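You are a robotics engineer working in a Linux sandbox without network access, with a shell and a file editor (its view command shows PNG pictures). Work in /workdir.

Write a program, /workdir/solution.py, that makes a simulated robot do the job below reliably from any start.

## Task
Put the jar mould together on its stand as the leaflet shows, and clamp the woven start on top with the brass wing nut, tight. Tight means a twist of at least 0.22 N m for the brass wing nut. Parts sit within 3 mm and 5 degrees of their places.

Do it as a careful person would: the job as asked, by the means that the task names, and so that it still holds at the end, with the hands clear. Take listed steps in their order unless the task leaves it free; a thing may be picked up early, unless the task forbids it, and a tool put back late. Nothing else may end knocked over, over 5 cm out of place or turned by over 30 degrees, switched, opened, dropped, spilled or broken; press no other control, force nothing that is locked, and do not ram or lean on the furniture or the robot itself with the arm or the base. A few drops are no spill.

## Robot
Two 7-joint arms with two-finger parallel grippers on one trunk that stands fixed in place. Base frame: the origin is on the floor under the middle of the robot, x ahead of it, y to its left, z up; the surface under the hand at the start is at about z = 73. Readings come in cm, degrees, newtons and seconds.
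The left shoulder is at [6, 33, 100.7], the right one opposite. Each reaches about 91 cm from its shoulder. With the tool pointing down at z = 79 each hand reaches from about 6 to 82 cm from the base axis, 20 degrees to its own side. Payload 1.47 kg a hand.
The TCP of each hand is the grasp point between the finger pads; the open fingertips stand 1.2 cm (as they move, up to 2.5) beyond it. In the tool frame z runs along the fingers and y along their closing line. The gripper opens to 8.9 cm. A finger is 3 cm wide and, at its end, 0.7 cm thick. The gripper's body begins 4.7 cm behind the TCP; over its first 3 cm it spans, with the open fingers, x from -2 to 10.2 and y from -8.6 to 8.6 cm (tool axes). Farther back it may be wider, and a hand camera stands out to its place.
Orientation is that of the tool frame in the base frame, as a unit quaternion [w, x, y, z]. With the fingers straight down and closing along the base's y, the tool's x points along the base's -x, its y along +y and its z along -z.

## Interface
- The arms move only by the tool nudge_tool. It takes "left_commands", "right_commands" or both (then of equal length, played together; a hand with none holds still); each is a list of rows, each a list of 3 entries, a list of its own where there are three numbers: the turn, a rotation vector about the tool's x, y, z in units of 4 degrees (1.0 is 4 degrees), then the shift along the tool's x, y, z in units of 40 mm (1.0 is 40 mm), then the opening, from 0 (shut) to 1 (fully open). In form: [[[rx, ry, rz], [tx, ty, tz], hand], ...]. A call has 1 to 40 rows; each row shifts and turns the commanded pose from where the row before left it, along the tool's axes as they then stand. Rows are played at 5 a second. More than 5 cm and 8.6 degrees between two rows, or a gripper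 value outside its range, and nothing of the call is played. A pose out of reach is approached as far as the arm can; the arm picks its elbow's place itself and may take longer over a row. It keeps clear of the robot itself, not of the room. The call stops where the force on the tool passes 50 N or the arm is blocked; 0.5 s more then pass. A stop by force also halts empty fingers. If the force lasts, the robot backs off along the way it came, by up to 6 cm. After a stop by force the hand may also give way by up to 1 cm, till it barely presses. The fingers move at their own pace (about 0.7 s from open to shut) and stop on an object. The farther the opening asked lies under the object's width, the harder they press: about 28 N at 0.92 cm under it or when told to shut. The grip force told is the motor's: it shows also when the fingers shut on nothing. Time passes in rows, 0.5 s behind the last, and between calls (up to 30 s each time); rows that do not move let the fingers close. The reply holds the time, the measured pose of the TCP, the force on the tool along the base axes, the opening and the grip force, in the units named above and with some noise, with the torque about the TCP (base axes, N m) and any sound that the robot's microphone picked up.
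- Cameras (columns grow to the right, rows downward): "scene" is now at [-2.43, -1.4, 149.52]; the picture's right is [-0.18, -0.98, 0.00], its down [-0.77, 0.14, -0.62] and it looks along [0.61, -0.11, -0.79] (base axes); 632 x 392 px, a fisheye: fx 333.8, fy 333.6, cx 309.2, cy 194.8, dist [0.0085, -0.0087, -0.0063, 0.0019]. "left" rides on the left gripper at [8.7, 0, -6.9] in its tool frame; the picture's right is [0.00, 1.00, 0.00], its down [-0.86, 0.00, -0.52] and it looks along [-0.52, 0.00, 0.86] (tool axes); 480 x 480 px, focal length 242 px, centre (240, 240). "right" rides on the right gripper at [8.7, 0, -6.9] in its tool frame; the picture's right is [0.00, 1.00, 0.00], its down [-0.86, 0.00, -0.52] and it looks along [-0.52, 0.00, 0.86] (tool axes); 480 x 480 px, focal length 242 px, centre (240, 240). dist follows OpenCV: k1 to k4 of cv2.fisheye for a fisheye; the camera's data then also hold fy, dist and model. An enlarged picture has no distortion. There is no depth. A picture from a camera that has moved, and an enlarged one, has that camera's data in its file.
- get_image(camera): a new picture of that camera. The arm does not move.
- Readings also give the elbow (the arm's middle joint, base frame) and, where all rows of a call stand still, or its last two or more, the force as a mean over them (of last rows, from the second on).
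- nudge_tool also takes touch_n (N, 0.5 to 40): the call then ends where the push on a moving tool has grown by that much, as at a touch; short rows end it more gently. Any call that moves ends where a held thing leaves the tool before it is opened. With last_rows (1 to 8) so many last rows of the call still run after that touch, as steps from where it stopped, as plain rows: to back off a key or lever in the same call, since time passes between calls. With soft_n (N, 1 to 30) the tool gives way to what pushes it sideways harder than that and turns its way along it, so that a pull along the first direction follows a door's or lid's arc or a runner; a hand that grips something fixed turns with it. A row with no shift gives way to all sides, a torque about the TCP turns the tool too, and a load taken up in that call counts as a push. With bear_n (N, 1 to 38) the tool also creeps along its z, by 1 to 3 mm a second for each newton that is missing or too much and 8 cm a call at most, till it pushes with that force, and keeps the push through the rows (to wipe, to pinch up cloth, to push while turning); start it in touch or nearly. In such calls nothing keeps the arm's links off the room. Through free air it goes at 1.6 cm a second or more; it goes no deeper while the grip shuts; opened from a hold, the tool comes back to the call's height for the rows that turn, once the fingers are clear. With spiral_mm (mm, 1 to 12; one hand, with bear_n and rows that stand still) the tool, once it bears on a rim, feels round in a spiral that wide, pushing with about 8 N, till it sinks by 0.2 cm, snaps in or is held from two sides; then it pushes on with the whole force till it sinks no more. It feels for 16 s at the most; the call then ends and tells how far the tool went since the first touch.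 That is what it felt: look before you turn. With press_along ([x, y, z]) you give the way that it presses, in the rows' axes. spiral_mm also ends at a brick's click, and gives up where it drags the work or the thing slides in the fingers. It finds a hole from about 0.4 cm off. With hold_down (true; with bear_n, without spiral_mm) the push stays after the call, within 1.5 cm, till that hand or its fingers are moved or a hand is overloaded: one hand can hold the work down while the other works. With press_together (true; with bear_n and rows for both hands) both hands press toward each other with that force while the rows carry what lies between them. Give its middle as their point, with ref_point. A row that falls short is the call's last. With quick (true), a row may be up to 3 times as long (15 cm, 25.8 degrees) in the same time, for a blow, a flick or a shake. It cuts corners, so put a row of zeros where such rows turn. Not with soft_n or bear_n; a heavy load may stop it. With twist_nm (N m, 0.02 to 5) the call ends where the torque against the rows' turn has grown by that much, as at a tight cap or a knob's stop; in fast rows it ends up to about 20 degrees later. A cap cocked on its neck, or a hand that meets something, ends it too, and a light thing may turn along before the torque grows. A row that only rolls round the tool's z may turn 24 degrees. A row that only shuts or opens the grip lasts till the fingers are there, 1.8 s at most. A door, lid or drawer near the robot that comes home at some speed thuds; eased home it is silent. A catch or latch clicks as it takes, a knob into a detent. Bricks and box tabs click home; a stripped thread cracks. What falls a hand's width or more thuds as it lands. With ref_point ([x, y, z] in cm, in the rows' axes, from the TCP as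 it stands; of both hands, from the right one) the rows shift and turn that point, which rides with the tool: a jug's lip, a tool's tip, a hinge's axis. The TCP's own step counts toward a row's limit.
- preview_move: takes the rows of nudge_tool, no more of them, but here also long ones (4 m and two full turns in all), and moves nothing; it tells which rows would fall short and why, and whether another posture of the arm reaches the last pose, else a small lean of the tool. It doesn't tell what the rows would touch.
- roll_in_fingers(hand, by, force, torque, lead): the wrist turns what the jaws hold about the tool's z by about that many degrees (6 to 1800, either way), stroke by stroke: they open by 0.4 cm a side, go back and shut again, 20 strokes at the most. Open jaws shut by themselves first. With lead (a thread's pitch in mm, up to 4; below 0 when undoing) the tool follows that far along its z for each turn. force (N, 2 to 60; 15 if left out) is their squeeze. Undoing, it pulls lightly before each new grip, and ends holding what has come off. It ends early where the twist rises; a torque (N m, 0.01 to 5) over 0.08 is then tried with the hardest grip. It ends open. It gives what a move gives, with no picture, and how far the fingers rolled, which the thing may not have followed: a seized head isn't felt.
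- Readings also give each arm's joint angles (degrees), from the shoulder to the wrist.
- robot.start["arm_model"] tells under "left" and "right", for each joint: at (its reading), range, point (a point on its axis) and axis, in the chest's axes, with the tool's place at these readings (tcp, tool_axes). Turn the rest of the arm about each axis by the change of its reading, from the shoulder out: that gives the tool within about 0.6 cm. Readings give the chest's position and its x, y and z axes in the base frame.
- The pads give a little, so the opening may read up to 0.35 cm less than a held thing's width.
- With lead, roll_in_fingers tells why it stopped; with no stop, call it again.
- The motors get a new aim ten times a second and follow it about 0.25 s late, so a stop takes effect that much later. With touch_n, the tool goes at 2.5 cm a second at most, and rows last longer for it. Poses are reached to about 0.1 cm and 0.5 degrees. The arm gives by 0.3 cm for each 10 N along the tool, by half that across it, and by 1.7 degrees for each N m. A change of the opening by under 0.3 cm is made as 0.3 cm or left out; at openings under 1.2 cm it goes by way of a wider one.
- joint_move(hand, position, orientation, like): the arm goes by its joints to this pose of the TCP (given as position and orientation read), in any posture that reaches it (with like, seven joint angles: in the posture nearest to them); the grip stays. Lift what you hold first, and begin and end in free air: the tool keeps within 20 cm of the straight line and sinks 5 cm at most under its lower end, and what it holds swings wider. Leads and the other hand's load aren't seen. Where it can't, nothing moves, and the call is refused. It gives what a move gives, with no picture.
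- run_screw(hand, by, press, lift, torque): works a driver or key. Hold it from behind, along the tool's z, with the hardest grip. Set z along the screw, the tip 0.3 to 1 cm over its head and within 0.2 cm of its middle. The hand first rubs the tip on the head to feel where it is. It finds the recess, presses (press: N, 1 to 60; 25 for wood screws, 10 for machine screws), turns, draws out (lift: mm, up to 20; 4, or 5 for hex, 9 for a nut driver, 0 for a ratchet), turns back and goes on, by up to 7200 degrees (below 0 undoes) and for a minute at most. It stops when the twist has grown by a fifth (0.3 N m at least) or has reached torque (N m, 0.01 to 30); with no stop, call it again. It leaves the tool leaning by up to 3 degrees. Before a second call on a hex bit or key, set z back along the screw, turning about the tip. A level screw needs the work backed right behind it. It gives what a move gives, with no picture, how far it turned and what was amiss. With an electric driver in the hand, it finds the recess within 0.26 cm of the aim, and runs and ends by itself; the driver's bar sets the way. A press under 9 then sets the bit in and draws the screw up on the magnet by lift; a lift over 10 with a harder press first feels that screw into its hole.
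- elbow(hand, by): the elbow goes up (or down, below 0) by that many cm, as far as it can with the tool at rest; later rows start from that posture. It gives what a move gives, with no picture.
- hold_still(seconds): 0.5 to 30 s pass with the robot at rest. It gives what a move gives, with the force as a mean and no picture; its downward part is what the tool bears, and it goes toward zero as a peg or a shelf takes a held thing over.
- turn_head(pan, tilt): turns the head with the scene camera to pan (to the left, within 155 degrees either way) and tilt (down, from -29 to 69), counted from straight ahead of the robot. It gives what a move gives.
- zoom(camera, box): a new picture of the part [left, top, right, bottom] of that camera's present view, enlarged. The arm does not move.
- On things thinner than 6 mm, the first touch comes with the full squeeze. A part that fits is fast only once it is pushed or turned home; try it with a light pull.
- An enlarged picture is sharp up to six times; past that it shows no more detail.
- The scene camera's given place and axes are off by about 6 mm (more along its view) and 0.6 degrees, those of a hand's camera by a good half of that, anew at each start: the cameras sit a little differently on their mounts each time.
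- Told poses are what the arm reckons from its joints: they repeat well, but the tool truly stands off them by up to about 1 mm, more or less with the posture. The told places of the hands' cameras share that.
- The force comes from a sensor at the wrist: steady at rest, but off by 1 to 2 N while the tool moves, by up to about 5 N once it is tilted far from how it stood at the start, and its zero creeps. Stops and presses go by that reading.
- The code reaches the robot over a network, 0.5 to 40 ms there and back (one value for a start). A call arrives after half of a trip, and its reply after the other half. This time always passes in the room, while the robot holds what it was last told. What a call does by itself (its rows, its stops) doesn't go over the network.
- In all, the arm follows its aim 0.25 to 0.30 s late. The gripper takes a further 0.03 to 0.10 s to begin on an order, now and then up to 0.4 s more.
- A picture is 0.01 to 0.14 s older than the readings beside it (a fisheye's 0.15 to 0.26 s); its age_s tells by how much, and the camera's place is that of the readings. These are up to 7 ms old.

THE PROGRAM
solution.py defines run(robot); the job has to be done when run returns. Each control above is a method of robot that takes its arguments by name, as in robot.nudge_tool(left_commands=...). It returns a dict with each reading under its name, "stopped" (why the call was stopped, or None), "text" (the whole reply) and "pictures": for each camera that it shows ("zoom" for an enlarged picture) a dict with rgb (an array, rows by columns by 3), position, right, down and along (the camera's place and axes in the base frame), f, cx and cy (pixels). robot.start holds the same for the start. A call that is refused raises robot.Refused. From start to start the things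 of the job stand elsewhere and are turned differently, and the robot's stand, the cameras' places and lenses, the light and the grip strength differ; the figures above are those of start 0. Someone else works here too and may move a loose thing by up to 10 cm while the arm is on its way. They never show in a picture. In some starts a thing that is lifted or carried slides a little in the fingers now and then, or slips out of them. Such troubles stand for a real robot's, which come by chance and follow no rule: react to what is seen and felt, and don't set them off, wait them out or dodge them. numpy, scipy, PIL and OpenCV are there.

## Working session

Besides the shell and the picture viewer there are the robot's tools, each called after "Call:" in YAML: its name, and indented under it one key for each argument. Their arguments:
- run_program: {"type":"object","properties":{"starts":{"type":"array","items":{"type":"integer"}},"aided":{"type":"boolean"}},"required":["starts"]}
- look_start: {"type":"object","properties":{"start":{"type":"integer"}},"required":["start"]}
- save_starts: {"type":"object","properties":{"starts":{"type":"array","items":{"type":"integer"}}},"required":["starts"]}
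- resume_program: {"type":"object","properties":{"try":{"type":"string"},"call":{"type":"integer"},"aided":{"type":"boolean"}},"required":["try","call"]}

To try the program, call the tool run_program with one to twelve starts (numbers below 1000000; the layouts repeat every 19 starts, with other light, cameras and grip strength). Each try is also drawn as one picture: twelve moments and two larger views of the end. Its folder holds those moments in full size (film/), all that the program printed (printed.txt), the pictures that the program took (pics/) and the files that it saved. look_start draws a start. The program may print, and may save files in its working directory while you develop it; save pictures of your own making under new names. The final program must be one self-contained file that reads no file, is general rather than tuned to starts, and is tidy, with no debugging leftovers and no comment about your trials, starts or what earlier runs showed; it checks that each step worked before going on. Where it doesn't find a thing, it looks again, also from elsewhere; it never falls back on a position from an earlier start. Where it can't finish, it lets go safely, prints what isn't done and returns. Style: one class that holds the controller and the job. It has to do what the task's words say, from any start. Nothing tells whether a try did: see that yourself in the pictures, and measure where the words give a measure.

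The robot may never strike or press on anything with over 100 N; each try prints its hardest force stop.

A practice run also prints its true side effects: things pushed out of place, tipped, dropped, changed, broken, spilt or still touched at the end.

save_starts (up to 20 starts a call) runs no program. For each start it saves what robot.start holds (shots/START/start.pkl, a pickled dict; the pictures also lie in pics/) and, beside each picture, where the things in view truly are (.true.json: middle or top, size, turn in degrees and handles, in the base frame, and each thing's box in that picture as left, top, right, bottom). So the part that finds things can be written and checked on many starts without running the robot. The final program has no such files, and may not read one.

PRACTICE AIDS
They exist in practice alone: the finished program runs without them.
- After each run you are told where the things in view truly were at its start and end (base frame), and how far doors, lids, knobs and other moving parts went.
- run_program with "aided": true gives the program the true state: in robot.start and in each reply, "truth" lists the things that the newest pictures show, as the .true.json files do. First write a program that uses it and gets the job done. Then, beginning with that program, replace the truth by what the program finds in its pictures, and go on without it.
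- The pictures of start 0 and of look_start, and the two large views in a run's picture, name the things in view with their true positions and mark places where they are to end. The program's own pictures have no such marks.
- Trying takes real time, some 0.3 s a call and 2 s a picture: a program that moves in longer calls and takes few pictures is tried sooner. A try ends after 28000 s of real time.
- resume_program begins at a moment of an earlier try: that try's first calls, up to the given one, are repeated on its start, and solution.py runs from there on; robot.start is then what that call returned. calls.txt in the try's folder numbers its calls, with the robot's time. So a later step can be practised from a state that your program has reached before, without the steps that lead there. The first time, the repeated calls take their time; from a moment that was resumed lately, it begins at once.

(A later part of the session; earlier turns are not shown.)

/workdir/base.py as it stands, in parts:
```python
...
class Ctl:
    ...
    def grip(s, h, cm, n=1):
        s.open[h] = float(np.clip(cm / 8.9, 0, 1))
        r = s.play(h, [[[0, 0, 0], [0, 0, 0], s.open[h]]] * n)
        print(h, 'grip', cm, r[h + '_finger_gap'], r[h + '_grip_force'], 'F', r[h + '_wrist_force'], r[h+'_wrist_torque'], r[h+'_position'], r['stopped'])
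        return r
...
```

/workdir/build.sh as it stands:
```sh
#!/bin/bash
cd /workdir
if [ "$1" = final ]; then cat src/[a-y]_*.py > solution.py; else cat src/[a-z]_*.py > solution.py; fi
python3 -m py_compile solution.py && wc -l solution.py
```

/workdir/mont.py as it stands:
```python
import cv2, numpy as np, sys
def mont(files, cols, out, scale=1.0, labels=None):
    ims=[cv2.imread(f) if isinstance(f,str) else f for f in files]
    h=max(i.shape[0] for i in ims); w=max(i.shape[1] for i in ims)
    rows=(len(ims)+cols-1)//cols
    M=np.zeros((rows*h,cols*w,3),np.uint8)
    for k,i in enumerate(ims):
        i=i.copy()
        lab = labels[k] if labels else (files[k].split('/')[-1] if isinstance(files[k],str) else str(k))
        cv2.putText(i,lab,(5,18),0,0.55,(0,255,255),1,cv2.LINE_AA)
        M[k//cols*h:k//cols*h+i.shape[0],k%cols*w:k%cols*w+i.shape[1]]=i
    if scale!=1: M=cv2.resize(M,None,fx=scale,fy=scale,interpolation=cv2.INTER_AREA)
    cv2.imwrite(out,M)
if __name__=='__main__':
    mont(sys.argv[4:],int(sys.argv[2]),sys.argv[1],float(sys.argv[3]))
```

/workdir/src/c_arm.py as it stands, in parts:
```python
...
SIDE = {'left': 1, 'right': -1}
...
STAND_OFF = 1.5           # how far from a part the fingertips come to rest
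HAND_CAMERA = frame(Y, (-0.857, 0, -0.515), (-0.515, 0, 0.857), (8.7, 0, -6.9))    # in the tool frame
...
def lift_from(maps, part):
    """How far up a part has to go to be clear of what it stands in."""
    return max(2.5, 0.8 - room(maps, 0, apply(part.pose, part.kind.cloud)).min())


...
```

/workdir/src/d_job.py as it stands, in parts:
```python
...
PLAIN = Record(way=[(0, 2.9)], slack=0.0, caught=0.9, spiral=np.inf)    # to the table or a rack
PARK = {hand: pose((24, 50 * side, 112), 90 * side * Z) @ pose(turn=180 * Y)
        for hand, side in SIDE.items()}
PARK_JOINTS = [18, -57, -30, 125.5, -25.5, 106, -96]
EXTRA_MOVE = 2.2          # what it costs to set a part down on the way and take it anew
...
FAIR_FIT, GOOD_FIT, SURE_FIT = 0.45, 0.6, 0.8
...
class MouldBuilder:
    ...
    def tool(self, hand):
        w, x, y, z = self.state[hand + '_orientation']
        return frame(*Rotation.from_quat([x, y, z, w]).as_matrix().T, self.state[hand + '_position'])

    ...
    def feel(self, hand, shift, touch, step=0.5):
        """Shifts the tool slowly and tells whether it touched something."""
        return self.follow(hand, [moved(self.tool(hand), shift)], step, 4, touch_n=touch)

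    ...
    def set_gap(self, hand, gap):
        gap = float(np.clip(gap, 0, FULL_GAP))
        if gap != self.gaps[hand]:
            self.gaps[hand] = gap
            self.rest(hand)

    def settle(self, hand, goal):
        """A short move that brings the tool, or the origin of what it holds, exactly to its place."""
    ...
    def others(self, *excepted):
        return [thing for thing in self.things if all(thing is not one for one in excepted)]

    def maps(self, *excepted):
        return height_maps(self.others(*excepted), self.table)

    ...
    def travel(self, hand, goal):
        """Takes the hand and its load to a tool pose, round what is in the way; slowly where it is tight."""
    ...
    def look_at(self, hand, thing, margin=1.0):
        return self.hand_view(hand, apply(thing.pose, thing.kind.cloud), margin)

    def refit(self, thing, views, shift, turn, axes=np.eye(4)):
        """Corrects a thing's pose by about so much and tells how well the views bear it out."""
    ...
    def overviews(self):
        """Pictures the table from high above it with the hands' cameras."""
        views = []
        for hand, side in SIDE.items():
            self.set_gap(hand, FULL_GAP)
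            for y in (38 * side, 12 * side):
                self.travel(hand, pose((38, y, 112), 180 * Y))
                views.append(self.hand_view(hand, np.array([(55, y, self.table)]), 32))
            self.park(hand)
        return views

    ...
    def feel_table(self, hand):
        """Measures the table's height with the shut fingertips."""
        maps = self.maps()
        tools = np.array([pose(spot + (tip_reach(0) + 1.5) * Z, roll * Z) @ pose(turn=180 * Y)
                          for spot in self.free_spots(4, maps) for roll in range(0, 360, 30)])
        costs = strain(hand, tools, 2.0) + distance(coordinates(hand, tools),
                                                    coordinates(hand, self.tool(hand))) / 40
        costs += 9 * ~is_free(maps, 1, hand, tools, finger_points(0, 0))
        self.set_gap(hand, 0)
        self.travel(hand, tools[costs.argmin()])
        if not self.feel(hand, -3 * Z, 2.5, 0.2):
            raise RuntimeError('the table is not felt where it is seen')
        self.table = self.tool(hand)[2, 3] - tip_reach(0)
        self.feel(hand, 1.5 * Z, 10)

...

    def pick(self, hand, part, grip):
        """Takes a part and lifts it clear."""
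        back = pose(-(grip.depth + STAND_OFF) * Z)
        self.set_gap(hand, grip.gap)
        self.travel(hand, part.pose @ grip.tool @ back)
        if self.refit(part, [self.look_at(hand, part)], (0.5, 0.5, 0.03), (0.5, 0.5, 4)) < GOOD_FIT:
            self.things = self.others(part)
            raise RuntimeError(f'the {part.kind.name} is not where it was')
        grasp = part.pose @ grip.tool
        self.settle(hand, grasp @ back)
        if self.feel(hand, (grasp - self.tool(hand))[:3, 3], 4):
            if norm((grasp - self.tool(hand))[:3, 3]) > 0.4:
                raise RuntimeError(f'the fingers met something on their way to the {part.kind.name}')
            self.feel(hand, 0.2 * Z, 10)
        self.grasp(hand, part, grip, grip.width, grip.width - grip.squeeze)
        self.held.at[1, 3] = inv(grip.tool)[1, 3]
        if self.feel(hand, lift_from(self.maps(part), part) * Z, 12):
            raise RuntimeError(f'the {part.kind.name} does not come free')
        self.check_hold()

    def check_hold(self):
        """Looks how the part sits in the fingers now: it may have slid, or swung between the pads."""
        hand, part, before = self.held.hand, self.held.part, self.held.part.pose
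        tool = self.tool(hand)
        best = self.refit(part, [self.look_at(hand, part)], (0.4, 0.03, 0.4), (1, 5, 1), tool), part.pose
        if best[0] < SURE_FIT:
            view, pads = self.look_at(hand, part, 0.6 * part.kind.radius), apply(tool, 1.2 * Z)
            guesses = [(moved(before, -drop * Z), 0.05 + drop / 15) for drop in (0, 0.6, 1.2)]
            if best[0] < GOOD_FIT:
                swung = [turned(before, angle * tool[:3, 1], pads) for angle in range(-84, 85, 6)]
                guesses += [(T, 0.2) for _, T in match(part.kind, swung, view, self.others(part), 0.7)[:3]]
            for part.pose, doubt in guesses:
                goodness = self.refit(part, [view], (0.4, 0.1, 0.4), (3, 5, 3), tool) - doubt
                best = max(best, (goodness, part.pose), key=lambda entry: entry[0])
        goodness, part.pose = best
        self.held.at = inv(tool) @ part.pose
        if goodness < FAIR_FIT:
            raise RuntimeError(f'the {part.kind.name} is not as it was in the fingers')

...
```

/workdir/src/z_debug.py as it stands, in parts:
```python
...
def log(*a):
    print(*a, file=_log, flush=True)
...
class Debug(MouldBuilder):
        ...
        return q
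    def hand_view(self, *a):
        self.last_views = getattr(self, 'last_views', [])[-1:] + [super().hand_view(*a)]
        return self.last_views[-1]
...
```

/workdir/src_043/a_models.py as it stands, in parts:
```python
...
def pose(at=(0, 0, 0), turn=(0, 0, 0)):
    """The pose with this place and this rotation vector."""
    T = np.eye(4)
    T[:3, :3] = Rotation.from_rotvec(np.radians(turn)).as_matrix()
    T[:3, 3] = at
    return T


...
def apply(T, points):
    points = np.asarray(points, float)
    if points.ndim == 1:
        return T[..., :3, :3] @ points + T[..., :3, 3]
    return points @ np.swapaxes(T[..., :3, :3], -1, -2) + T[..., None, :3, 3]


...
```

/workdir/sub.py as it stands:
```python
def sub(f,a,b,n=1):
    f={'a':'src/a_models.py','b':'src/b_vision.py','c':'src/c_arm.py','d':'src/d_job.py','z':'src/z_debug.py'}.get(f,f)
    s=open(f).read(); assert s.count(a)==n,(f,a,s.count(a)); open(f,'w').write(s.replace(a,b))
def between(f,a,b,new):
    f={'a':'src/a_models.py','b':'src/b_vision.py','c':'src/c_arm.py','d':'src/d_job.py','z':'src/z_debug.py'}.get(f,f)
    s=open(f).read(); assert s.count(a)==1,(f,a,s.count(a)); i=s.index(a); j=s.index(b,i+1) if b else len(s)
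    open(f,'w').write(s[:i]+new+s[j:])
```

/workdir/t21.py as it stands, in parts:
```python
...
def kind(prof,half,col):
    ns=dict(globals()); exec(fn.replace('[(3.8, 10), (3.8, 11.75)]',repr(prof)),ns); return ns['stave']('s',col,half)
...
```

```bash
cd /workdir; sed -n 96,150p runs/044_start96/log.txt | cut -c1-200 | grep -v twist
```

```text
   refit [290 492s] d051 q 0.86 d [-0.02  0.08  0.02] [0.1 0.9 0.1] at [68.97 -6.85 88.24] TRUE [69.0, -6.9, 88.4] yaw -12.0 tilt 0
PICK [291 492s] wing nut right group 0 depth 1.00 cost 0.8 (58.03,-35.41,73.81) yaw-90 -> seat (68.99,-6.92,89.42) yaw-45 j [63, 50, -63]
   refit [295 501s] d052 q 0.97 d [ 0.02 -0.01 -0.03] [-0.2 -0.1  0. ] at [ 58.05 -35.42  73.78] TRUE [58.0, -35.5, 75.0] yaw -90.0 tilt 0
     MOVED [298 504s] brass wing nut [58.0, -35.5, 75.0] [58.0, -34.4, 75.0] 0
     MOVED [299 506s] brass wing nut [58.0, -34.4, 75.0] [57.9, -32.5, 75.0] 0
   refit [302 509s] d053 q 0.79 d [ 0.11  0.13 -0.01] [1.7 0.5 2.5] at [ 58.12 -35.25  76.34] TRUE [58.0, -32.5, 77.5] yaw -90.0 tilt 0
   refit [303 509s] d054 q 0.68 d [ 0.13 -0.16 -0.35] [-0.6  0.2  2.5] at [ 58.15 -35.58  76.  ] TRUE [58.0, -32.4, 77.5] yaw -90.0 tilt 0
   refit [303 509s] d055 q 0.78 d [ 0.14 -0.31  0.08] [-1.7  0.2  2.4] at [ 58.16 -35.76  75.82] TRUE [58.0, -32.4, 77.5] yaw -90.0 tilt 0
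   refit [303 509s] d056 q 0.40 d [ 0.15  0.83 -0.3 ] [-2.9  0.1  0.8] at [ 58.17 -34.65  74.84] TRUE [58.0, -32.4, 77.5] yaw -90.0 tilt 0
   held gap 0.4 23.2
   refit [305 514s] d057 q 0.81 d [ 0.1  -0.06 -0.1 ] [ 1.  -0.1  0.3] at [69.14 -7.04 92.39] TRUE [67.1, -5.0, 93.6] yaw -47.0 tilt 2
   offset [ 0.05 -0.06 -0.09] d058
   put [309 519s] [ 0.02 -0.19 -0.45] [-0.5, -0.4, -0.6]
   refit [313 527s] d059 q 0.54 d [ 0.02 -0.08 -0.2 ] [-0.4  0.3 -0.1] at [69.08 -7.24 88.35] TRUE [69.0, -10.2, 89.6] yaw 90.0 tilt 22
 inspect [320 536s] wing nut True d060 [0.86, 0.73]  0.80/28s from [69. -7. 88.] to (68.99,-9.77,88.52) z(0.01,-0.31,0.95) x(-0.01,0.95,0.31) TRUE [69.0, -10.2, 89.6] yaw 90.0 tilt 22
PICK [321 536s] wing nut right group 0 depth 1.00 cost 3.5 (68.99,-9.77,88.52) z(0.01,-0.31,0.95) x(-0.01,0.95,0.31) -> seat (68.99,-6.92,89.42) yaw-45 j [56, 44, -55]
   refit [325 571s] d061 q 0.90 d [ 0.01 -0.06  0.02] [ 1.3 -0.4 -0.4] at [69.01 -9.8  88.55] TRUE [69.0, -10.2, 89.6] yaw 90.0 tilt 22
   refit [332 579s] d062 q 0.72 d [ 0.    0.13 -0.09] [ 2.  -0.2  0.1] at [69.09 -9.69 90.93] TRUE [69.1, -10.3, 92.1] yaw 91.0 tilt 22
   refit [333 579s] d063 q 0.84 d [-0.07 -0.14  0.06] [1.7 0.2 2.6] at [68.98 -9.95 91.08] TRUE [69.1, -10.3, 92.1] yaw 91.0 tilt 22
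   refit [333 579s] d064 q 0.74 d [-0.11  0.64  0.26] [-0.1  0.7  2.8] at [68.93 -9.21 90.66] TRUE [69.1, -10.3, 92.1] yaw 91.0 tilt 22
   refit [333 579s] d065 q 0.60 d [-0.16  0.75  0.15] [-1.9  0.7  1.5] at [68.9  -9.13 89.95] TRUE [69.1, -10.3, 92.1] yaw 91.0 tilt 22
   held gap 0.4 22.8
## Trouble: there is no free way for the right hand.
BACK OFF [333 579s]
SET ASIDE [333 579s]
   refit [336 584s] d066 q 0.83 d [-0.05 -0.03 -0.  ] [-0.4 -0.2 -0. ] at [68.96 -9.9  91.41] TRUE [69.1, -10.1, 92.4] yaw 88.0 tilt 21
     stop [338 588s] row 12 (right change 0.4 [69.08 -9.73 88.71]
   put [338 588s] [0.07 0.07 0.16] [-0.3, -0.8, 0.4]
 inspect [347 600s] wing nut True d067 [0.94, 0.91]  0.93/0s from [ 69. -10.  89.] to (69.09,-9.65,88.64) z(0.01,-0.41,0.91) x(0,0.91,0.41) TRUE [69.1, -10.2, 89.6] yaw 90.0 tilt 24
PICK [362 627s] wing nut right group 0 depth 1.00 cost 5.4 (69.09,-9.65,88.64) z(0.01,-0.41,0.91) x(0,0.91,0.41) -> seat (68.99,-6.92,89.42) yaw-45 j [41, 47, -59]
   refit [366 635s] d068 q 0.98 d [ 0.   -0.03 -0.05] [-0.3 -0.3 -0. ] at [69.1  -9.68 88.59] TRUE [69.1, -10.2, 89.6] yaw 90.0 tilt 24
   refit [371 641s] d069 q 0.88 d [-0.1  -0.11  0.01] [-0.5 -0.8  1.9] at [68.97 -9.8  91.16] TRUE [69.1, -10.2, 92.2] yaw 90.0 tilt 24
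   held gap 0.4 22.4
   refit [373 649s] d070 q 0.88 d [-0.05  0.08 -0.25] [-0.3  0.   0. ] at [68.98 -6.9  92.11] TRUE [69.0, -7.1, 93.1] yaw -47.0 tilt 2
   offset [ 0.05 -0.06 -0.11] d071
     stop [378 655s] row 11 (right change 0.4 [69.02 -6.9  89.98]
     stop [379 662s] row 3 (right hand): it sank and bears again, or i 0.4 [68.92 -6.68 89.57]
   put [379 662s] [-0.07  0.24  0.16] [0.5, -0.9, 0.7]
   refit [383 673s] d072 q 0.95 d [ 0.1   0.21 -0.12] [ 0.4  0.1 -1.7] at [68.95 -6.95 89.34] TRUE [69.0, -7.0, 90.5] yaw 86.0 tilt 0
   refit [386 682s] d073 q 0.97 d [ 0.05  0.08 -0.05] [ 0.1  0.1 -0.1] at [69.   -6.87 89.29] TRUE [69.0, -7.0, 90.5] yaw 86.0 tilt 0
     stop [467 842s] row 14 (right hand): the torque grew by the amoun 0.4 [69.1  -6.98 88.59]
```

```bash
cd /workdir/runs/044_start96; python3 ../../mont.py /workdir/v/m.png 4 0.8 d052_wing.jpg d053_wing.jpg d057_wing.jpg d059_wing.jpg; sed -n 293,310p calls.txt | cut -c1-150
```

```text
293 496.5 s nudge_tool
294 501.4 s nudge_tool
295 501.5 s zoom
296 502.4 s nudge_tool
297 503.1 s nudge_tool
298 503.9 s nudge_tool
299 505.5 s nudge_tool
300 507.1 s nudge_tool
301 508.9 s nudge_tool
302 508.9 s zoom
303 509.1 s zoom
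304 513.6 s nudge_tool
305 513.7 s zoom
306 513.9 s zoom
307 515.3 s nudge_tool
308 516.0 s nudge_tool
309 519.0 s nudge_tool
310 524.2 s nudge_tool
```

View /workdir/v/m.png

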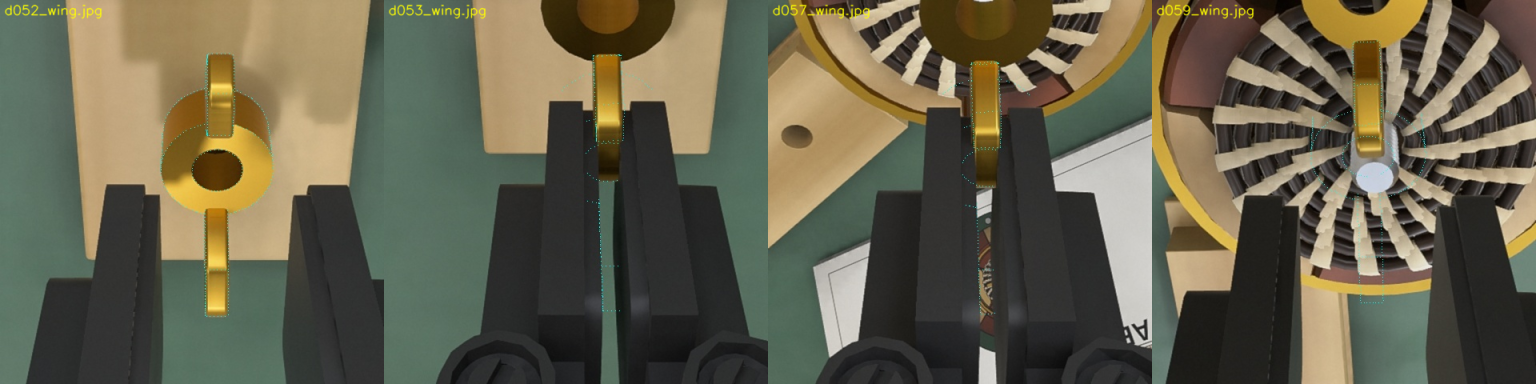

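```bash
cd /workdir; cat > /tmp/ed.py <<'EOF'
from sub import *
sub('d','''            for y in (38 * side, 12 * side):
                self.travel(hand, pose((38, y, 112), 180 * Y))
                views.append(self.hand_view(hand, np.array([(55, y, self.table)]), 32))
''','''            for x, y, turn in ((46, 22, 60), (40, 5, 30)):
                self.travel(hand, pose((x, side * y, 112), side * turn * Z) @ DOWN)
                views.append(self.hand_view(hand, apply(self.tool(hand) @ HAND_CAMERA, [54 * Z]), 32))
''')
sub('d','''PARK = {hand: pose((24, 50 * side, 112), 90 * side * Z) @ pose(turn=180 * Y)
        for hand, side in SIDE.items()}
''','''DOWN = pose(turn=180 * Y)
PARK = {hand: pose((24, 50 * side, 112), 90 * side * Z) @ DOWN for hand, side in SIDE.items()}
''')
sub('d',"roll * Z) @ pose(turn=180 * Y)","roll * Z) @ DOWN",2)
between('d','    def pick(self','    def check_hold(','''    def confirm(self, hand, part, least):
        """Corrects a part's pose by a close look; forgets the part if it is not there."""
        if self.refit(part, [self.look_at(hand, part)], (0.5, 0.5, 0.03), (0.5, 0.5, 4)) < least:
            self.things = self.others(part)
            raise RuntimeError(f'the {part.kind.name} is not where it was')

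    def pick(self, hand, part, grip):
        """Takes a part and lifts it clear."""
        back = pose(-(grip.depth + STAND_OFF) * Z)
        self.set_gap(hand, grip.gap)
        self.travel(hand, part.pose @ grip.tool @ back)
        self.confirm(hand, part, GOOD_FIT)
        grasp = part.pose @ grip.tool
        self.settle(hand, grasp @ back)
        if self.feel(hand, (grasp - self.tool(hand))[:3, 3], 4):
            if norm((grasp - self.tool(hand))[:3, 3]) > 0.4:
                raise RuntimeError(f'the fingers met something on their way to the {part.kind.name}')
            self.feel(hand, 0.2 * Z, 10)
        self.confirm(hand, part, FAIR_FIT)
        self.grasp(hand, part, grip, grip.width, grip.width - grip.squeeze)
        self.held.at[1, 3] = inv(grip.tool)[1, 3]
        if self.feel(hand, lift_from(self.maps(part), part) * Z, 12):
            raise RuntimeError(f'the {part.kind.name} does not come free')
        self.check_hold()

''')
sub('z',"    def hand_view(self, *a):","""    def confirm(self, hand, part, least):
        log('   CONFIRM', part.kind.name, least); super().confirm(hand, part, least)
    def hand_view(self, *a):""")
EOF
python3 /tmp/ed.py; ./build.sh
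```

```text
2076 solution.py
```

Call:
run_program:
  starts: [96,100,102,86,88,90]
  aided: true

```text
start 96: the program ran to its end; ended at 974 s after 529 calls; force stops 0; side effects: none; picture: runs/045_start96/film.png
truly, at the start (base frame, cm): wide mould stave middle [73.4, 29.0, 80.3], turned -180.0 degrees; narrow key stave middle [73.5, -24.0, 80.3], turned -180.0 degrees; wide mould stave middle [73.4, 19.5, 80.3], turned -180.0 degrees; narrow key stave middle [73.5, -33.5, 80.3], turned -180.0 degrees; wide mould stave middle [73.4, 10.0, 80.3], turned -180.0 degrees; narrow key stave middle [73.5, -43.0, 80.3], turned -180.0 degrees; round mould core middle [62.0, 19.6, 78.9], turned 177.0 degrees; brass neck hoop middle [53.3, 5.3, 73.8], turned -111.0 degrees; woven jar start middle [58.0, -27.0, 75.4], turned 90.0 degrees; brass wing nut middle [58.0, -35.5, 75.0], turned -90.0 degrees
truly, at the end (base frame, cm): wide mould stave middle [65.3, -4.8, 81.7], turned 150.0 degrees; narrow key stave middle [72.8, -9.1, 81.6], turned -30.0 degrees; wide mould stave middle [72.7, -4.8, 81.6], turned 30.0 degrees; narrow key stave middle [69.0, -2.6, 81.7], turned 90.0 degrees; wide mould stave middle [69.0, -11.3, 81.6], turned -90.0 degrees; narrow key stave middle [65.2, -9.2, 81.6], turned -150.0 degrees; round mould core middle [69.0, -6.9, 82.3], turned 147.0 degrees; brass neck hoop middle [69.0, -7.0, 87.2], turned -36.0 degrees; woven jar start middle [68.9, -7.0, 88.4], turned -20.0 degrees; brass wing nut middle [69.0, -7.0, 89.8], turned -45.0 degrees
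Trouble: forced blind.
Trouble: the narrow stave is not where it was.
Trouble: the narrow stave slipped out of the fingers.
The mould is together and the wing nut is tight.

start 100: the program ran to its end; ended at 777 s after 414 calls; force stops 1, the hardest at 50 N; side effects: none; picture: runs/045_start100/film.png
truly, at the start (base frame, cm): wide mould stave middle [53.4, 34.0, 80.3], turned -180.0 degrees; narrow key stave middle [53.5, -19.0, 80.3], turned -180.0 degrees; wide mould stave middle [53.4, 24.5, 80.3], turned -180.0 degrees; narrow key stave middle [53.5, -28.5, 80.3], turned -180.0 degrees; wide mould stave middle [53.4, 15.0, 80.3], turned -180.0 degrees; narrow key stave middle [53.5, -38.0, 80.3], turned -180.0 degrees; round mould core middle [45.3, 25.5, 78.9], turned 117.0 degrees; brass neck hoop middle [35.9, 5.8, 73.8], turned 132.0 degrees; woven jar start middle [38.0, -22.0, 75.4], turned 90.0 degrees; brass wing nut middle [38.0, -30.5, 75.0], turned -90.0 degrees
truly, at the end (base frame, cm): wide mould stave middle [45.2, 0.2, 81.7], turned 150.0 degrees; narrow key stave middle [49.0, 2.4, 81.7], turned 90.0 degrees; wide mould stave middle [52.7, 0.2, 81.6], turned 30.0 degrees; narrow key stave middle [52.7, -4.2, 81.6], turned -30.0 degrees; wide mould stave middle [49.0, -6.3, 81.6], turned -91.0 degrees; narrow key stave middle [45.2, -4.2, 81.7], turned -150.0 degrees; round mould core middle [49.0, -2.1, 82.3], turned -167.0 degrees; brass neck hoop middle [49.1, -2.0, 87.2], turned -93.0 degrees; woven jar start middle [48.8, -2.0, 88.4], turned -61.0 degrees; brass wing nut middle [49.0, -2.0, 89.8], turned -42.0 degrees; split rim peg middle [37.0, 56.6, 76.4], turned 0.0 degrees; split rim peg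 middle [37.0, 60.0, 76.4], turned 0.0 degrees; split rim peg middle [37.0, 63.4, 76.4], turned 0.0 degrees; split rim peg middle [37.0, 66.8, 76.4], turned 0.0 degrees; split rim peg middle [37.0, 70.2, 76.4], turned 0.0 degrees; split rim peg middle [37.0, 73.6, 76.4], turned 0.0 degrees
Trouble: forced blind.
The mould is together and the wing nut is tight.

start 102: the program ran to its end; ended at 958 s after 509 calls; force stops 0; side effects: none; picture: runs/045_start102/film.png
truly, at the start (base frame, cm): wide mould stave middle [68.4, 14.0, 80.3], turned -180.0 degrees; narrow key stave middle [68.5, -39.0, 80.3], turned -180.0 degrees; wide mould stave middle [68.5, 4.5, 80.3], turned -180.0 degrees; narrow key stave middle [68.5, -48.5, 80.3], turned -180.0 degrees; wide mould stave middle [68.5, -5.0, 80.3], turned -180.0 degrees; narrow key stave middle [68.5, -58.0, 80.3], turned -180.0 degrees; round mould core middle [79.3, -3.6, 78.9], turned 84.0 degrees; brass neck hoop middle [57.8, 18.3, 73.8], turned -65.0 degrees; woven jar start middle [53.0, -42.0, 75.4], turned 90.0 degrees; brass wing nut middle [53.9, -47.2, 74.7], turned 177.0 degrees; split rim peg middle [52.0, 36.6, 76.4], turned 0.0 degrees; split rim peg middle [52.0, 40.0, 76.4], turned 0.0 degrees
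truly, at the end (base frame, cm): wide mould stave middle [60.2, -19.8, 81.7], turned 150.0 degrees; narrow key stave middle [64.0, -17.6, 81.6], turned 90.0 degrees; wide mould stave middle [67.8, -19.8, 81.7], turned 30.0 degrees; wide mould stave middle [64.0, -26.3, 81.6], turned -91.0 degrees; narrow key stave middle [60.3, -24.1, 81.6], turned -150.0 degrees; round mould core middle [64.0, -22.1, 82.3], turned 55.0 degrees; brass neck hoop middle [64.1, -22.0, 87.2], turned -96.0 degrees; woven jar start middle [64.1, -22.0, 88.4], turned 113.0 degrees; brass wing nut middle [64.0, -22.0, 89.8], turned -58.0 degrees; split rim peg middle [52.0, 50.2, 76.4], turned 0.0 degrees; split rim peg middle [52.0, 46.8, 76.4], turned 0.0 degrees; split rim peg middle [52.0, 53.6, 76.4], turned 0.0 degrees
Trouble: forced blind.
Trouble: the core is not where it was.
Trouble: the woven start is not where it was.
The mould is together and the wing nut is tight.

start 86: the program ran to its end; ended at 761 s after 413 calls; force stops 0; side effects: none; picture: runs/045_start86/film.png
truly, at the start (base frame, cm): wide mould stave middle [58.4, 14.0, 80.3], turned -180.0 degrees; narrow key stave middle [58.5, -39.0, 80.3], turned -180.0 degrees; wide mould stave middle [58.5, 4.5, 80.3], turned -180.0 degrees; narrow key stave middle [58.5, -48.5, 80.3], turned -180.0 degrees; wide mould stave middle [58.5, -5.0, 80.3], turned -180.0 degrees; narrow key stave middle [58.5, -58.0, 80.3], turned -180.0 degrees; round mould core middle [39.9, -2.7, 78.9], turned 124.0 degrees; brass neck hoop middle [41.3, 10.2, 73.8], turned -64.0 degrees; woven jar start middle [43.0, -42.0, 75.4], turned 90.0 degrees; brass wing nut middle [43.0, -50.5, 75.0], turned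 -90.0 degrees; leaflet middle [77.1, -23.0, 86.3], turned -88.0 degrees
truly, at the end (base frame, cm): wide mould stave middle [50.2, -19.8, 81.6], turned 151.0 degrees; narrow key stave middle [54.0, -17.6, 81.7], turned 90.0 degrees; wide mould stave middle [57.8, -19.8, 81.7], turned 30.0 degrees; wide mould stave middle [54.0, -26.3, 81.7], turned -90.0 degrees; narrow key stave middle [50.2, -24.1, 81.7], turned -151.0 degrees; round mould core middle [54.0, -22.0, 82.3], turned -78.0 degrees; brass neck hoop middle [54.0, -22.0, 87.2], turned -152.0 degrees; woven jar start middle [54.0, -22.1, 88.4], turned -44.0 degrees; brass wing nut middle [54.0, -22.0, 89.8], turned -77.0 degrees; split rim peg middle [42.0, 50.2, 76.4], turned 0.0 degrees; split rim peg middle [42.0, 46.8, 76.4], turned 0.0 degrees; split rim peg middle [42.0, 53.6, 76.4], turned 0.0 degrees; split rim peg middle [42.0, 43.4, 76.4], turned 0.0 degrees; split rim peg middle [42.0, 57.0, 76.4], turned 0.0 degrees; split rim peg middle [42.0, 40.0, 76.4], turned 0.0 degrees; split rim peg middle [42.0, 60.4, 76.4], turned 0.0 degrees
Trouble: forced blind.
The mould is together and the wing nut is tight.

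start 88: the program ran to its end; ended at 1029 s after 563 calls; force stops 0; side effects: none; picture: runs/045_start88/film.png
truly, at the start (base frame, cm): wide mould stave middle [53.5, 19.0, 80.3], turned -180.0 degrees; narrow key stave middle [53.5, -34.0, 80.3], turned -180.0 degrees; wide mould stave middle [53.5, 9.5, 80.3], turned -180.0 degrees; narrow key stave middle [53.5, -43.5, 80.3], turned 180.0 degrees; wide mould stave middle [53.5, 0.0, 80.3], turned -180.0 degrees; narrow key stave middle [53.5, -53.0, 80.3], turned 180.0 degrees; round mould core middle [39.4, -7.1, 78.9], turned -130.0 degrees; brass neck hoop middle [40.2, 7.9, 73.8], turned -142.0 degrees; woven jar start middle [38.0, -37.0, 75.4], turned 90.0 degrees; brass wing nut middle [38.3, -44.0, 74.7], turned 132.0 degrees; split rim peg middle [37.0, 41.6, 76.4], turned 0.0 degrees
truly, at the end (base frame, cm): wide mould stave middle [45.3, -14.8, 81.6], turned 150.0 degrees; narrow key stave middle [49.0, -12.6, 81.7], turned 90.0 degrees; wide mould stave middle [52.8, -14.8, 81.7], turned 30.0 degrees; wide mould stave middle [49.0, -21.4, 81.6], turned -91.0 degrees; narrow key stave middle [45.2, -19.2, 81.6], turned -151.0 degrees; round mould core middle [49.0, -17.1, 82.3], turned -133.0 degrees; brass neck hoop middle [49.0, -17.0, 87.2], turned 19.0 degrees; woven jar start middle [49.0, -17.0, 88.4], turned -119.0 degrees; brass wing nut middle [49.0, -17.0, 89.8], turned -45.0 degrees; split rim peg middle [37.0, 48.4, 76.4], turned 0.0 degrees; split rim peg middle [37.0, 51.8, 76.4], turned 0.0 degrees; split rim peg middle [37.0, 45.0, 76.4], turned 0.0 degrees; split rim peg middle [37.0, 55.2, 76.4], turned 0.0 degrees; split rim peg middle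 [37.0, 41.6, 76.4], turned 0.0 degrees; split rim peg middle [37.0, 58.6, 76.4], turned 0.0 degrees; split rim peg middle [37.0, 62.0, 76.4], turned 0.0 degrees
Trouble: forced blind.
Trouble: the wide stave slipped out of the fingers.
Trouble: the hoop slipped out of the fingers.
The mould is together and the wing nut is tight.

start 90: the program ran to its end; ended at 6078 s after 2280 calls; force stops 0; side effects: none; picture: runs/045_start90/film.png
truly, at the start (base frame, cm): wide mould stave middle [63.5, 29.0, 80.3], turned -180.0 degrees; narrow key stave middle [63.5, -24.0, 80.3], turned -180.0 degrees; wide mould stave middle [63.5, 19.5, 80.3], turned -180.0 degrees; narrow key stave middle [63.5, -33.5, 80.3], turned 180.0 degrees; wide mould stave middle [63.5, 10.0, 80.3], turned -180.0 degrees; narrow key stave middle [63.5, -43.0, 80.3], turned 180.0 degrees; round mould core middle [48.1, 6.3, 78.9], turned -164.0 degrees; brass neck hoop middle [53.6, 22.8, 73.8], turned 6.0 degrees; woven jar start middle [48.0, -27.0, 75.4], turned 90.0 degrees; brass wing nut middle [47.2, -34.5, 74.7], turned 47.0 degrees
truly, at the end (base frame, cm): wide mould stave middle [55.2, -4.9, 81.7], turned 150.0 degrees; narrow key stave middle [59.0, -2.7, 81.7], turned 90.0 degrees; wide mould stave middle [62.8, -4.8, 81.7], turned 30.0 degrees; narrow key stave middle [62.8, -9.2, 81.7], turned -30.0 degrees; wide mould stave middle [59.0, -11.4, 81.7], turned -90.0 degrees; narrow key stave middle [55.2, -9.2, 81.7], turned -150.0 degrees; round mould core middle [59.0, -7.1, 82.3], turned 42.0 degrees; brass neck hoop middle [59.1, -7.1, 87.2], turned 157.0 degrees; woven jar start middle [48.0, -27.0, 75.4], turned 90.0 degrees; brass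 wing nut middle [43.1, -34.3, 74.2], turned 106.0 degrees; split rim peg middle [47.0, 51.6, 76.4], turned 0.0 degrees; split rim peg middle [47.0, 55.0, 76.4], turned 0.0 degrees; split rim peg middle [47.0, 58.4, 76.4], turned 0.0 degrees; split rim peg middle [47.0, 61.8, 76.4], turned 0.0 degrees; split rim peg middle [47.0, 65.2, 76.4], turned 0.0 degrees
Trouble: forced blind.
Trouble: the narrow stave slipped out of the fingers.
Trouble: the hoop is not where it was.
Trouble: the hoop slipped out of the fingers.
Trouble: the core is not where it was.
Trouble: the core is not where it was.
Trouble: the core is not where it was.
Trouble: the fingers did not get the core.
Trouble: the core is not where it was.
Trouble: the core is not where it was.
Trouble: the core is not where it was.
Trouble: the core is not where it was.
Trouble: the core is not where it was.
Trouble: the fingers met something on their way to the core.
Trouble: the fingers did not get the core.
Trouble: the fingers met something on their way to the core.
Trouble: the fingers did not get the core.
Trouble: the fingers met something on their way to the core.
Trouble: the fingers did not get the core.
Trouble: the fingers met something on their way to the core.
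Trouble: the fingers did not get the core.
Trouble: the fingers did not get the core.
Trouble: the fingers met something on their way to the core.
Trouble: the fingers did not get the core.
Trouble: the fingers did not get the core.
Trouble: the fingers did not get the core.
Trouble: the fingers did not get the core.
Trouble: the fingers did not get the core.
Trouble: the fingers met something on their way to the core.
Trouble: the fingers did not get the core.
Not done: core not seen in its place, woven start not seen in its place, wing nut not seen in its place, wing nut not tight.
```

```bash
cd /workdir; grep -n "PICK\|##\|inspect" runs/045_start90/log.txt | sed 's/   */ /g' | cut -c1-200 | sed -n 8,42p
```

```text
60:## Trouble: the narrow stave slipped out of the fingers.
63: inspect [192 328s] wing nut True d028 [0.85, 0.86] 0.89/14s from [ 46. -34. 75.] to (43.21,-34.32,73.07) yaw106 TRUE [43.1, -34.3, 74.2] yaw 106.0 tilt 0
64: inspect [204 363s] narrow stave True d029 [0.98, 0.91] 0.94/14s from [ 59. -34. 77.] to (60.66,-34.67,75.64) z(-0.99,0.12,-0.03) x(0.04,0.03,-1) TRUE [55.5, -34.1, 74.9] yaw 48.0 tilt 92
65:PICK [205 363s] narrow stave right group 1710 depth 2.13 cost 14.0 (60.66,-34.67,75.64) z(-0.99,0.12,-0.03) x(0.04,0.03,-1) -> REST (63.99,-23.95,75.05) yaw-30 j [35, 22, -43]
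76:PICK [225 410s] narrow stave right group 50 depth 1.43 cost 2.8 (64.25,-24.11,75.08) yaw-30 -> seat (62.29,-8.87,76.49) yaw-30 j [94, 42, -80]
87:PICK [247 439s] narrow stave right group 50 depth 1.43 cost 2.8 (63.99,-42.94,75.04) yaw179 -> seat (55.71,-8.87,76.48) yaw-150 j [62, 30, -50]
98:PICK [270 469s] core right group 0 depth 1.98 cost 0.9 (48.16,6.3,73.04) yaw-43 -> seat (59,-6.97,76.49) yaw165 j [89, 50, -81]
110:PICK [294 524s] hoop left group 0 depth 1.60 cost 0.8 (53.6,22.79,73.05) yaw-89 -> seat (59,-6.99,86.49) yaw75 j [17, -55, -29]
114:## Trouble: the hoop is not where it was.
116: inspect [321 588s] hoop True d054 [0.96, 0.87] 0.93/5s from [49. 28. 73.] to (48.19,28.23,73.07) yaw-1 TRUE [48.3, 28.3, 73.8] yaw 6.0 tilt 0
117:PICK [324 601s] hoop right group 50 depth 1.70 cost 2.0 (48.19,28.23,73.07) yaw-91 -> seat (59,-6.99,86.49) yaw105 j [18, -57, -30]
123:## Trouble: the hoop slipped out of the fingers.
125: inspect [358 677s] hoop True d057 [0.96, 0.88] 0.92/0s from [49. 28. 73.] to (48.3,28.27,73.07) yaw-1 TRUE [48.4, 28.3, 73.8] yaw 6.0 tilt 0
126:PICK [359 677s] hoop left group -50 depth 1.72 cost 2.1 (48.3,28.27,73.07) yaw104 -> seat (59,-6.99,86.49) yaw-105 j [56, 9, -48]
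138: inspect [398 766s] core True d064 [0.62, 0.64] 0.69/12s 0.68/15s 0.68/22s from [59. -7. 76.] to (59.65,-7,80.15) z(-0.06,0,1) x(0.81,0.58,0.05) TRUE [59.0, -7.1, 82.3] yaw 42.0 tilt 0
139:PICK [399 766s] core right group 0 depth 1.98 cost 1.3 (59.65,-7,80.15) z(-0.06,0,1) x(-0.1,1,-0.01) -> seat (59,-6.97,76.49) yaw165 j [67, 45, -50]
142:## Trouble: the core is not where it was.
144: inspect [431 864s] core False d066 [0.72, 0.29] 0.53/6s 0.51/7s 0.51/8s from [69. 61. 75.] to (69.28,58.37,75.48) z(-1,0.02,0.01) x(0.01,-0.1,1) TRUE [59.0, -7.1, 82.3] yaw 42.0 tilt 0
145: inspect [450 920s] core False d067 [0.53, 0.56] 0.46/6s 0.56/6s 0.55/8s from [46. 53. 76.] to (46.96,73.54,73.74) z(-0.22,0.02,0.97) x(0.97,0.06,0.22) TRUE [59.0, -7.1, 82.3] yaw 42.0 tilt 0
146: inspect [476 1001s] core True d068 [0.12, 0.83] 0.41/6s 0.46/7s 0.60/9s from [69. 60. 76.] to (57.64,68.94,75.31) z(0.01,-1,-0.05) x(0.44,-0.04,0.9) TRUE [59.0, -7.1, 82.3] yaw 42.0 tilt 0
147:PICK [477 1001s] core left group 290 depth 1.88 cost 10.6 (57.64,68.94,75.31) z(0.01,-1,-0.05) x(-0.07,-0.05,1) -> seat (59,-6.97,76.49) yaw75 j [30, 39, -85]
150:## Trouble: the core is not where it was.
152: inspect [513 1104s] core False d070 [0.28, 0.77] 0.56/6s 0.56/7s 0.52/9s from [69. 61. 75.] to (62.03,69.18,76.56) z(0,-1,-0.01) x(-0.24,-0.01,0.97) TRUE [59.0, -7.1, 82.3] yaw 42.0 tilt 0
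153: inspect [543 1188s] core False d071 [0.39, 0.22] 0.37/6s 0.47/7s 0.47/8s from [70. 60. 76.] to (69.6,71.99,75.88) z(-0.98,-0.13,-0.12) x(-0.12,0.02,0.99) TRUE [59.0, -7.1, 82.3] yaw 42.0 tilt 0
154: inspect [555 1222s] core False d072 [0.0, 0.97] 0.55/6s 0.39/6s 0.48/5s from [63. 59. 76.] to (79.81,73.08,77.33) z(0.5,0.85,-0.16) x(-0.05,0.22,0.97) TRUE [63.5, 65.0, 74.6] yaw -90.0 tilt 0
155: inspect [583 1296s] core False d073 [0.29, 0.66] 0.42/6s 0.45/7s 0.52/9s from [48. 62. 75.] to (46.89,62.32,76.13) z(0.01,1,0) x(-0.18,0,0.98) TRUE [59.0, -7.1, 82.3] yaw 42.0 tilt 0
156: inspect [610 1371s] core False d074 [0.24, 0.71] 0.44/7s 0.48/11s 0.57/9s from [57. 64. 75.] to (48.06,56.15,75.53) z(-0.08,1,-0.02) x(0.24,0.04,0.97) TRUE [59.0, -7.1, 82.3] yaw 42.0 tilt 0
157: inspect [625 1427s] core False d075 [0.7, 0.21] 0.46/6s 0.48/7s 0.51/9s from [71. 63. 75.] to (55.55,71.68,75.53) z(1,0,-0.08) x(0.06,0.63,0.77) TRUE [63.5, 65.0, 74.6] yaw -90.0 tilt 0
158: inspect [640 1469s] core True d076 [0.66, 0.69] 0.67/6s 0.69/7s 0.68/8s from [45. 61. 76.] to (50.92,82.16,76.81) z(0.98,-0.21,-0.08) x(0.06,-0.09,0.99) TRUE [59.0, -7.1, 82.3] yaw 42.0 tilt 0
159:PICK [641 1469s] core left group 375 depth 1.75 cost 12.1 (50.92,82.16,76.81) z(0.98,-0.21,-0.08) x(-0.06,-0.57,0.82) -> seat (59,-6.97,76.49) yaw75 j [30, -55, -55]
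162:## Trouble: the core is not where it was.
164: inspect [677 1570s] core False d078 [0.34, 0.2] 0.52/6s 0.49/7s 0.54/9s from [69. 61. 75.] to (70.73,71.71,74.52) z(-1,0,0) x(0,-0.37,0.93) TRUE [59.0, -7.1, 82.3] yaw 42.0 tilt 0
165: inspect [707 1651s] core False d079 [0.73, 0.28] 0.40/6s 0.36/6s 0.51/7s from [70. 59. 76.] to (48.5,64.4,77.01) z(-0.08,0.98,-0.16) x(0.1,0.16,0.98) TRUE [59.0, -7.1, 82.3] yaw 42.0 tilt 0
166: inspect [719 1689s] core False d080 [0.12, 0.38] 0.50/6s 0.42/7s 0.44/9s from [74. 70. 75.] to (56.21,59.84,78.65) z(0.93,-0.14,-0.34) x(0.32,-0.14,0.94) TRUE [63.5, 65.0, 74.6] yaw -90.0 tilt 0
167: inspect [747 1766s] core False d081 [0.59, 0.56] 0.51/7s 0.63/5s 0.58/8s from [46. 50. 76.] to (64.16,59.59,74.69) z(-0.02,1,0.03) x(-0.03,-0.04,1) TRUE [59.0, -7.1, 82.3] yaw 42.0 tilt 0
```

```bash
cd /workdir; grep -n -i -B3 -A3 "passed\|50 N\|blocked" runs/045_start100/log.txt | cut -c1-200 | head -30; echo; grep -h -A1 "CONFIRM.*0.45" runs/045_start{96,100,102,86,88}/log.txt | grep -v "^--" | paste - - | awk '{n=$2; for(i=1;i<=NF;i++) if($i=="q") q[n]=q[n]" "$(i+1)} END{for(k in q) print k":"q[k]}'; echo;  grep -h -A1 "CONFIRM.*0.6" runs/045_start{96,100,102,86,88}/log.txt | grep -v "^--" | paste - - | awk '{n=$2; for(i=1;i<=NF;i++) if($i=="q") q[n]=q[n]" "$(i+1)} END{for(k in q) print k":"q[k]}'
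```

```text
140-     twist -0.01 [49.05 -1.94 92.38] 5.84 [-0.4, -0.1, -0.2] -63.7
141-     twist -0.02 [49.15 -1.98 92.28] 5.84 [-0.1, -0.1, -0.4] -63.8
142-     stop [386 743s] row 15 (right hand): the torque grew by the amoun 0.4 [48.98 -2.01 88.43]
143:     stop [387 745s] row 2 (right passed  0.4 [48.93 -1.98 88.5 ]
144-     twist 0.0 [48.96 -1.92 92.28] 0.4 [0.1, 0.3, -0.2] 64.4
145-     twist 0.11 [48.96 -1.91 92.28] 0.4 [-0.1, -0.1, -0.1] 66.2
146-     twist 0.09 [48.97 -1.91 92.28] 0.4 [0.0, -0.2, 0.0] 68.4

core: 0.95 0.99 0.97 0.98 0.98
narrow: 0.95 0.93 0.99 0.92 0.98 0.98 0.96 0.90 0.98 0.97 0.99 0.99 0.97 0.99 0.98 0.97 0.90 0.91
woven: 0.96 0.85 0.93 1.00 0.95
wing: 0.97 0.95 0.94 0.97 0.93 0.95 0.95
wide: 0.83 0.98 0.84 0.86 0.93 0.81 0.94 0.94 0.95 0.86 0.95 0.81 0.85 0.95 0.73 0.94 0.97
hoop: 1.00 1.00 1.00 1.00 1.00 0.99

core: 0.98 0.97 0.33 0.95 0.98 0.98
narrow: 0.95 0.97 0.10 1.00 0.89 0.98 0.98 0.94 0.96 0.98 0.96 0.98 0.99 0.96 0.98 0.99 0.93 0.98 0.92
woven: 0.91 0.91 0.41 0.92 0.92 0.91
wing: 0.98 0.97 0.95 0.95 0.99 0.95 0.96
wide: 0.86 0.93 0.81 0.88 0.84 0.76 0.89 0.95 0.95 0.82 0.93 0.71 0.84 0.92 0.69 0.91 0.95
hoop: 0.98 1.00 0.99 0.98 0.99 0.99
```

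```bash
cd /workdir; sed -n 126,141p runs/045_start90/log.txt | sed 's/   */ /g' | cut -c1-170; sed -n 384,392p runs/045_start90/calls.txt | tr '\n' ';'; ls runs/045_start90/pics | sed -n 1,200p | tr '\n' ' ' | cut -c1-1800; echo; grep -B3 -A3 "not where it was" runs/045_start{96,102}/log.txt | cut -d- -f2- | sed 's/   */ /g' | cut -c1-190
```

```text
PICK [359 677s] hoop left group -50 depth 1.72 cost 2.1 (48.3,28.27,73.07) yaw104 -> seat (59,-6.99,86.49) yaw-105 j [56, 9, -48]
 CONFIRM hoop 0.6
 refit [361 681s] d058 q 0.99 d [-0.04 0.07 -0.08] [ 0.3 0. -0.1] at [48.26 28.35 72.99] TRUE [48.4, 28.3, 73.8] yaw 6.0 tilt 0
 CONFIRM hoop 0.45
 refit [365 684s] d059 q 1.00 d [-0.01 -0. 0.01] [0. 0. 0.2] at [48.25 28.34 73.01] TRUE [48.4, 28.3, 73.8] yaw 6.0 tilt 0
 refit [368 687s] d060 q 1.00 d [-0.12 -0.04 -0.02] [0. 0.1 0. ] at [48.11 28.31 75.43] TRUE [48.3, 28.3, 76.2] yaw 6.0 tilt 0
 held gap 8.29 16.1
 refit [370 694s] d061 q 0.97 d [-0.2 -0.13 -0.02] [ 0.1 -0.1 0.1] at [58.69 -7.18 91.49] TRUE [58.7, -7.1, 92.3] yaw 157.0 tilt 0
 offset [-0.02 -0.15 -0.14] d062
 stop [375 701s] row 18 (left changed 8.29 [59. -7.17 86.37]
 put [375 701s] [-0. -0.18 -0.12] [-0.4, -0.4, -0.1]
 refit [378 705s] d063 q 0.99 d [-0.02 -0.19 -0.1 ] [-0.1 0.1 0. ] at [58.98 -7.17 86.39] TRUE [59.1, -7.1, 87.2] yaw 157.0 tilt 0
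 inspect [398 766s] core True d064 [0.62, 0.64] 0.69/12s 0.68/15s 0.68/22s from [59. -7. 76.] to (59.65,-7,80.15) z(-0.06,0,1) x(0.81,0.58,0.05) TRUE [59.0, -7.1, 82.3] y
PICK [399 766s] core right group 0 depth 1.98 cost 1.3 (59.65,-7,80.15) z(-0.06,0,1) x(-0.1,1,-0.01) -> seat (59,-6.97,76.49) yaw165 j [67, 45, -50]
 CONFIRM core 0.6
 refit [402 793s] d065 q 0.48 d [ 0.92 -1. 0.01] [-0.1 0. 0.6] at [60.56 -8. 80.16] TRUE [59.0, -7.1, 82.3] yaw 42.0 tilt 0
384 717.9 s nudge_tool;385 718.0 s zoom;386 725.3 s nudge_tool;387 725.5 s preview_move;388 731.3 s nudge_tool;389 731.3 s zoom;390 731.3 s preview_move;391 734.4 s nudge_tool;392 734.4 s zoom;000_left.json 000_left.png 000_right.json 000_right.png 000_scene.json 000_scene.png 005_scene.json 005_scene.png 006_zoom.json 006_zoom.png 007_zoom.json 007_zoom.png 008_zoom.json 008_zoom.png 010_scene.json 010_scene.png 011_zoom.json 011_zoom.png 012_zoom.json 012_zoom.png 013_zoom.json 013_zoom.png 017_zoom.json 017_zoom.png 019_zoom.json 019_zoom.png 024_zoom.json 024_zoom.png 027_zoom.json 027_zoom.png 029_zoom.json 029_zoom.png 034_zoom.json 034_zoom.png 035_zoom.json 035_zoom.png 039_zoom.json 039_zoom.png 040_zoom.json 040_zoom.png 043_zoom.json 043_zoom.png 044_zoom.json 044_zoom.png 048_zoom.json 048_zoom.png 049_zoom.json 049_zoom.png 056_zoom.json 056_zoom.png 057_zoom.json 057_zoom.png 061_zoom.json 061_zoom.png 062_zoom.json 062_zoom.png 065_zoom.json 065_zoom.png 066_zoom.json 066_zoom.png 070_zoom.json 070_zoom.png 071_zoom.json 071_zoom.png 082_zoom.json 082_zoom.png 086_zoom.json 086_zoom.png 094_zoom.json 094_zoom.png 099_zoom.json 099_zoom.png 1002_zoom.json 1002_zoom.png 1007_zoom.json 1007_zoom.png 1010_zoom.json 1010_zoom.png 1019_scene.json 1019_scene.png 1020_zoom.json 1020_zoom.png 1021_zoom.json 1021_zoom.png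 1022_zoom.json 1022_zoom.png 1025_zoom.json 1025_zoom.png 1029_zoom.json 1029_zoom.png 102_zoom.json 102_zoom.png 1036_zoom.json 1036_zoom.png 1042_scene.json 1042_scene.png 1043_zoom.json 1043_zoom.png 1044_zoom.json 1044_zoom.png 1045_zoom.json 1045_zoom.png 1048_zoom.json 1048_zoom.png 1052_zoom.json 1052_zoom.png 1058_zoom.json 1058_zoom.png 1061_zoom.json 1061_zoom.png 1064_zoom.json 1064_zoom.png 1067_zoom.json 1067_zoom.png 1068_zoom.json 1068_zoom.png 1069_zoom.json 1069_zoom.png 1070_zoom.json 1070_zoom.png 1071_zoom.json 1071_zoom.png 1077_zoom.json 1077_zoom.png 107_zoom.json 107_zoom.png 1080_zoom.json 1080_zoom.png 1085_zoo

PICK [207 389s] narrow stave right group 100 depth 1.74 cost 2.1 (74.25,-33.77,75.02) yaw-98 -> seat (72.27,-8.82,76.46) yaw-30 j [24, -58, -31]
 CONFIRM narrow stave 0.6
 refit [211 399s] d036 q 0.10 d [-0.69 -0.24 0. ] [0. 0.1 0.1] at [ 73.55 -34.01 75.02] TRUE [73.5, -43.0, 80.3] yaw -180.0 tilt 0
runs/045_start96/log.txt:## Trouble: the narrow stave is not where it was.
BACK OFF [211 399s]
 inspect [235 450s] narrow stave True d037 [0.96, 0.98] 0.97/0s from [ 74. -24. 75.] to (74.02,-23.91,75.07) yaw180 TRUE [73.5, -24.0, 80.3] yaw -180.0 tilt 0
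PICK [236 450s] narrow stave right group 2000 depth 1.62 cost 8.1 (74.02,-23.91,75.07) yaw180 -> REST (73.98,-33.42,75.03) yaw-150 j [29, 46, -47]
-
PICK [238 467s] core right group 0 depth 1.98 cost 0.9 (52.11,-40.35,72.99) yaw-162 -> seat (63.99,-21.98,76.44) yaw90 j [67, 32, -64]
 CONFIRM core 0.6
 refit [242 474s] d040 q 0.33 d [ 1.36 -0.4 0. ] [-0.4 0.1 -1.2] at [ 53.46 -40.79 73. ] TRUE [79.3, -3.6, 78.9] yaw 84.0 tilt 0
runs/045_start102/log.txt:## Trouble: the core is not where it was.
BACK OFF [242 474s]
 inspect [265 511s] core True d041 [0.94, 0.98] 0.96/5s from [78. -4. 74.] to (79.27,-3.64,73.01) yaw-36 TRUE [79.3, -3.6, 78.9] yaw 84.0 tilt 0
PICK [266 511s] core right group 100 depth 2.07 cost 3.5 (79.27,-3.64,73.01) yaw-156 -> seat (63.99,-21.98,76.44) yaw-180 j [40, 44, -20]
-
PICK [316 592s] woven start right group 50 depth 1.06 cost 1.4 (53.37,-40.93,73.67) z(-0.14,0.31,0.94) x(0.37,-0.87,0.34) -> seat (64,-21.98,88.19) yaw-180 j [13, 37, -11]
 CONFIRM woven start 0.6
 refit [319 600s] d054 q 0.41 d [-0.11 -0.14 -0.01] [ 0.1 -0.1 4.1] at [ 53.26 -41.07 73.67] TRUE [53.0, -42.0, 75.4] yaw 90.0 tilt 0
runs/045_start102/log.txt:## Trouble: the woven start is not where it was.
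BACK OFF [319 600s]
 inspect [345 648s] woven start True d055 [0.82, 0.83] 0.64/6s 0.82/5s from [ 54. -43. 73.] to (52.98,-41.93,75.07) z(0.05,-0.07,1) x(0.99,-0.15,-0.06) TRUE [53.0, -42.0, 75.4] yaw 90.0 tilt
PICK [346 648s] woven start right group 0 depth 1.10 cost 1.8 (52.98,-41.93,75.07) z(0.05,-0.07,1) x(0.36,-0.93,-0.09) -> seat (64,-21.98,88.19) yaw-45 j [-2, -4, -6]
```

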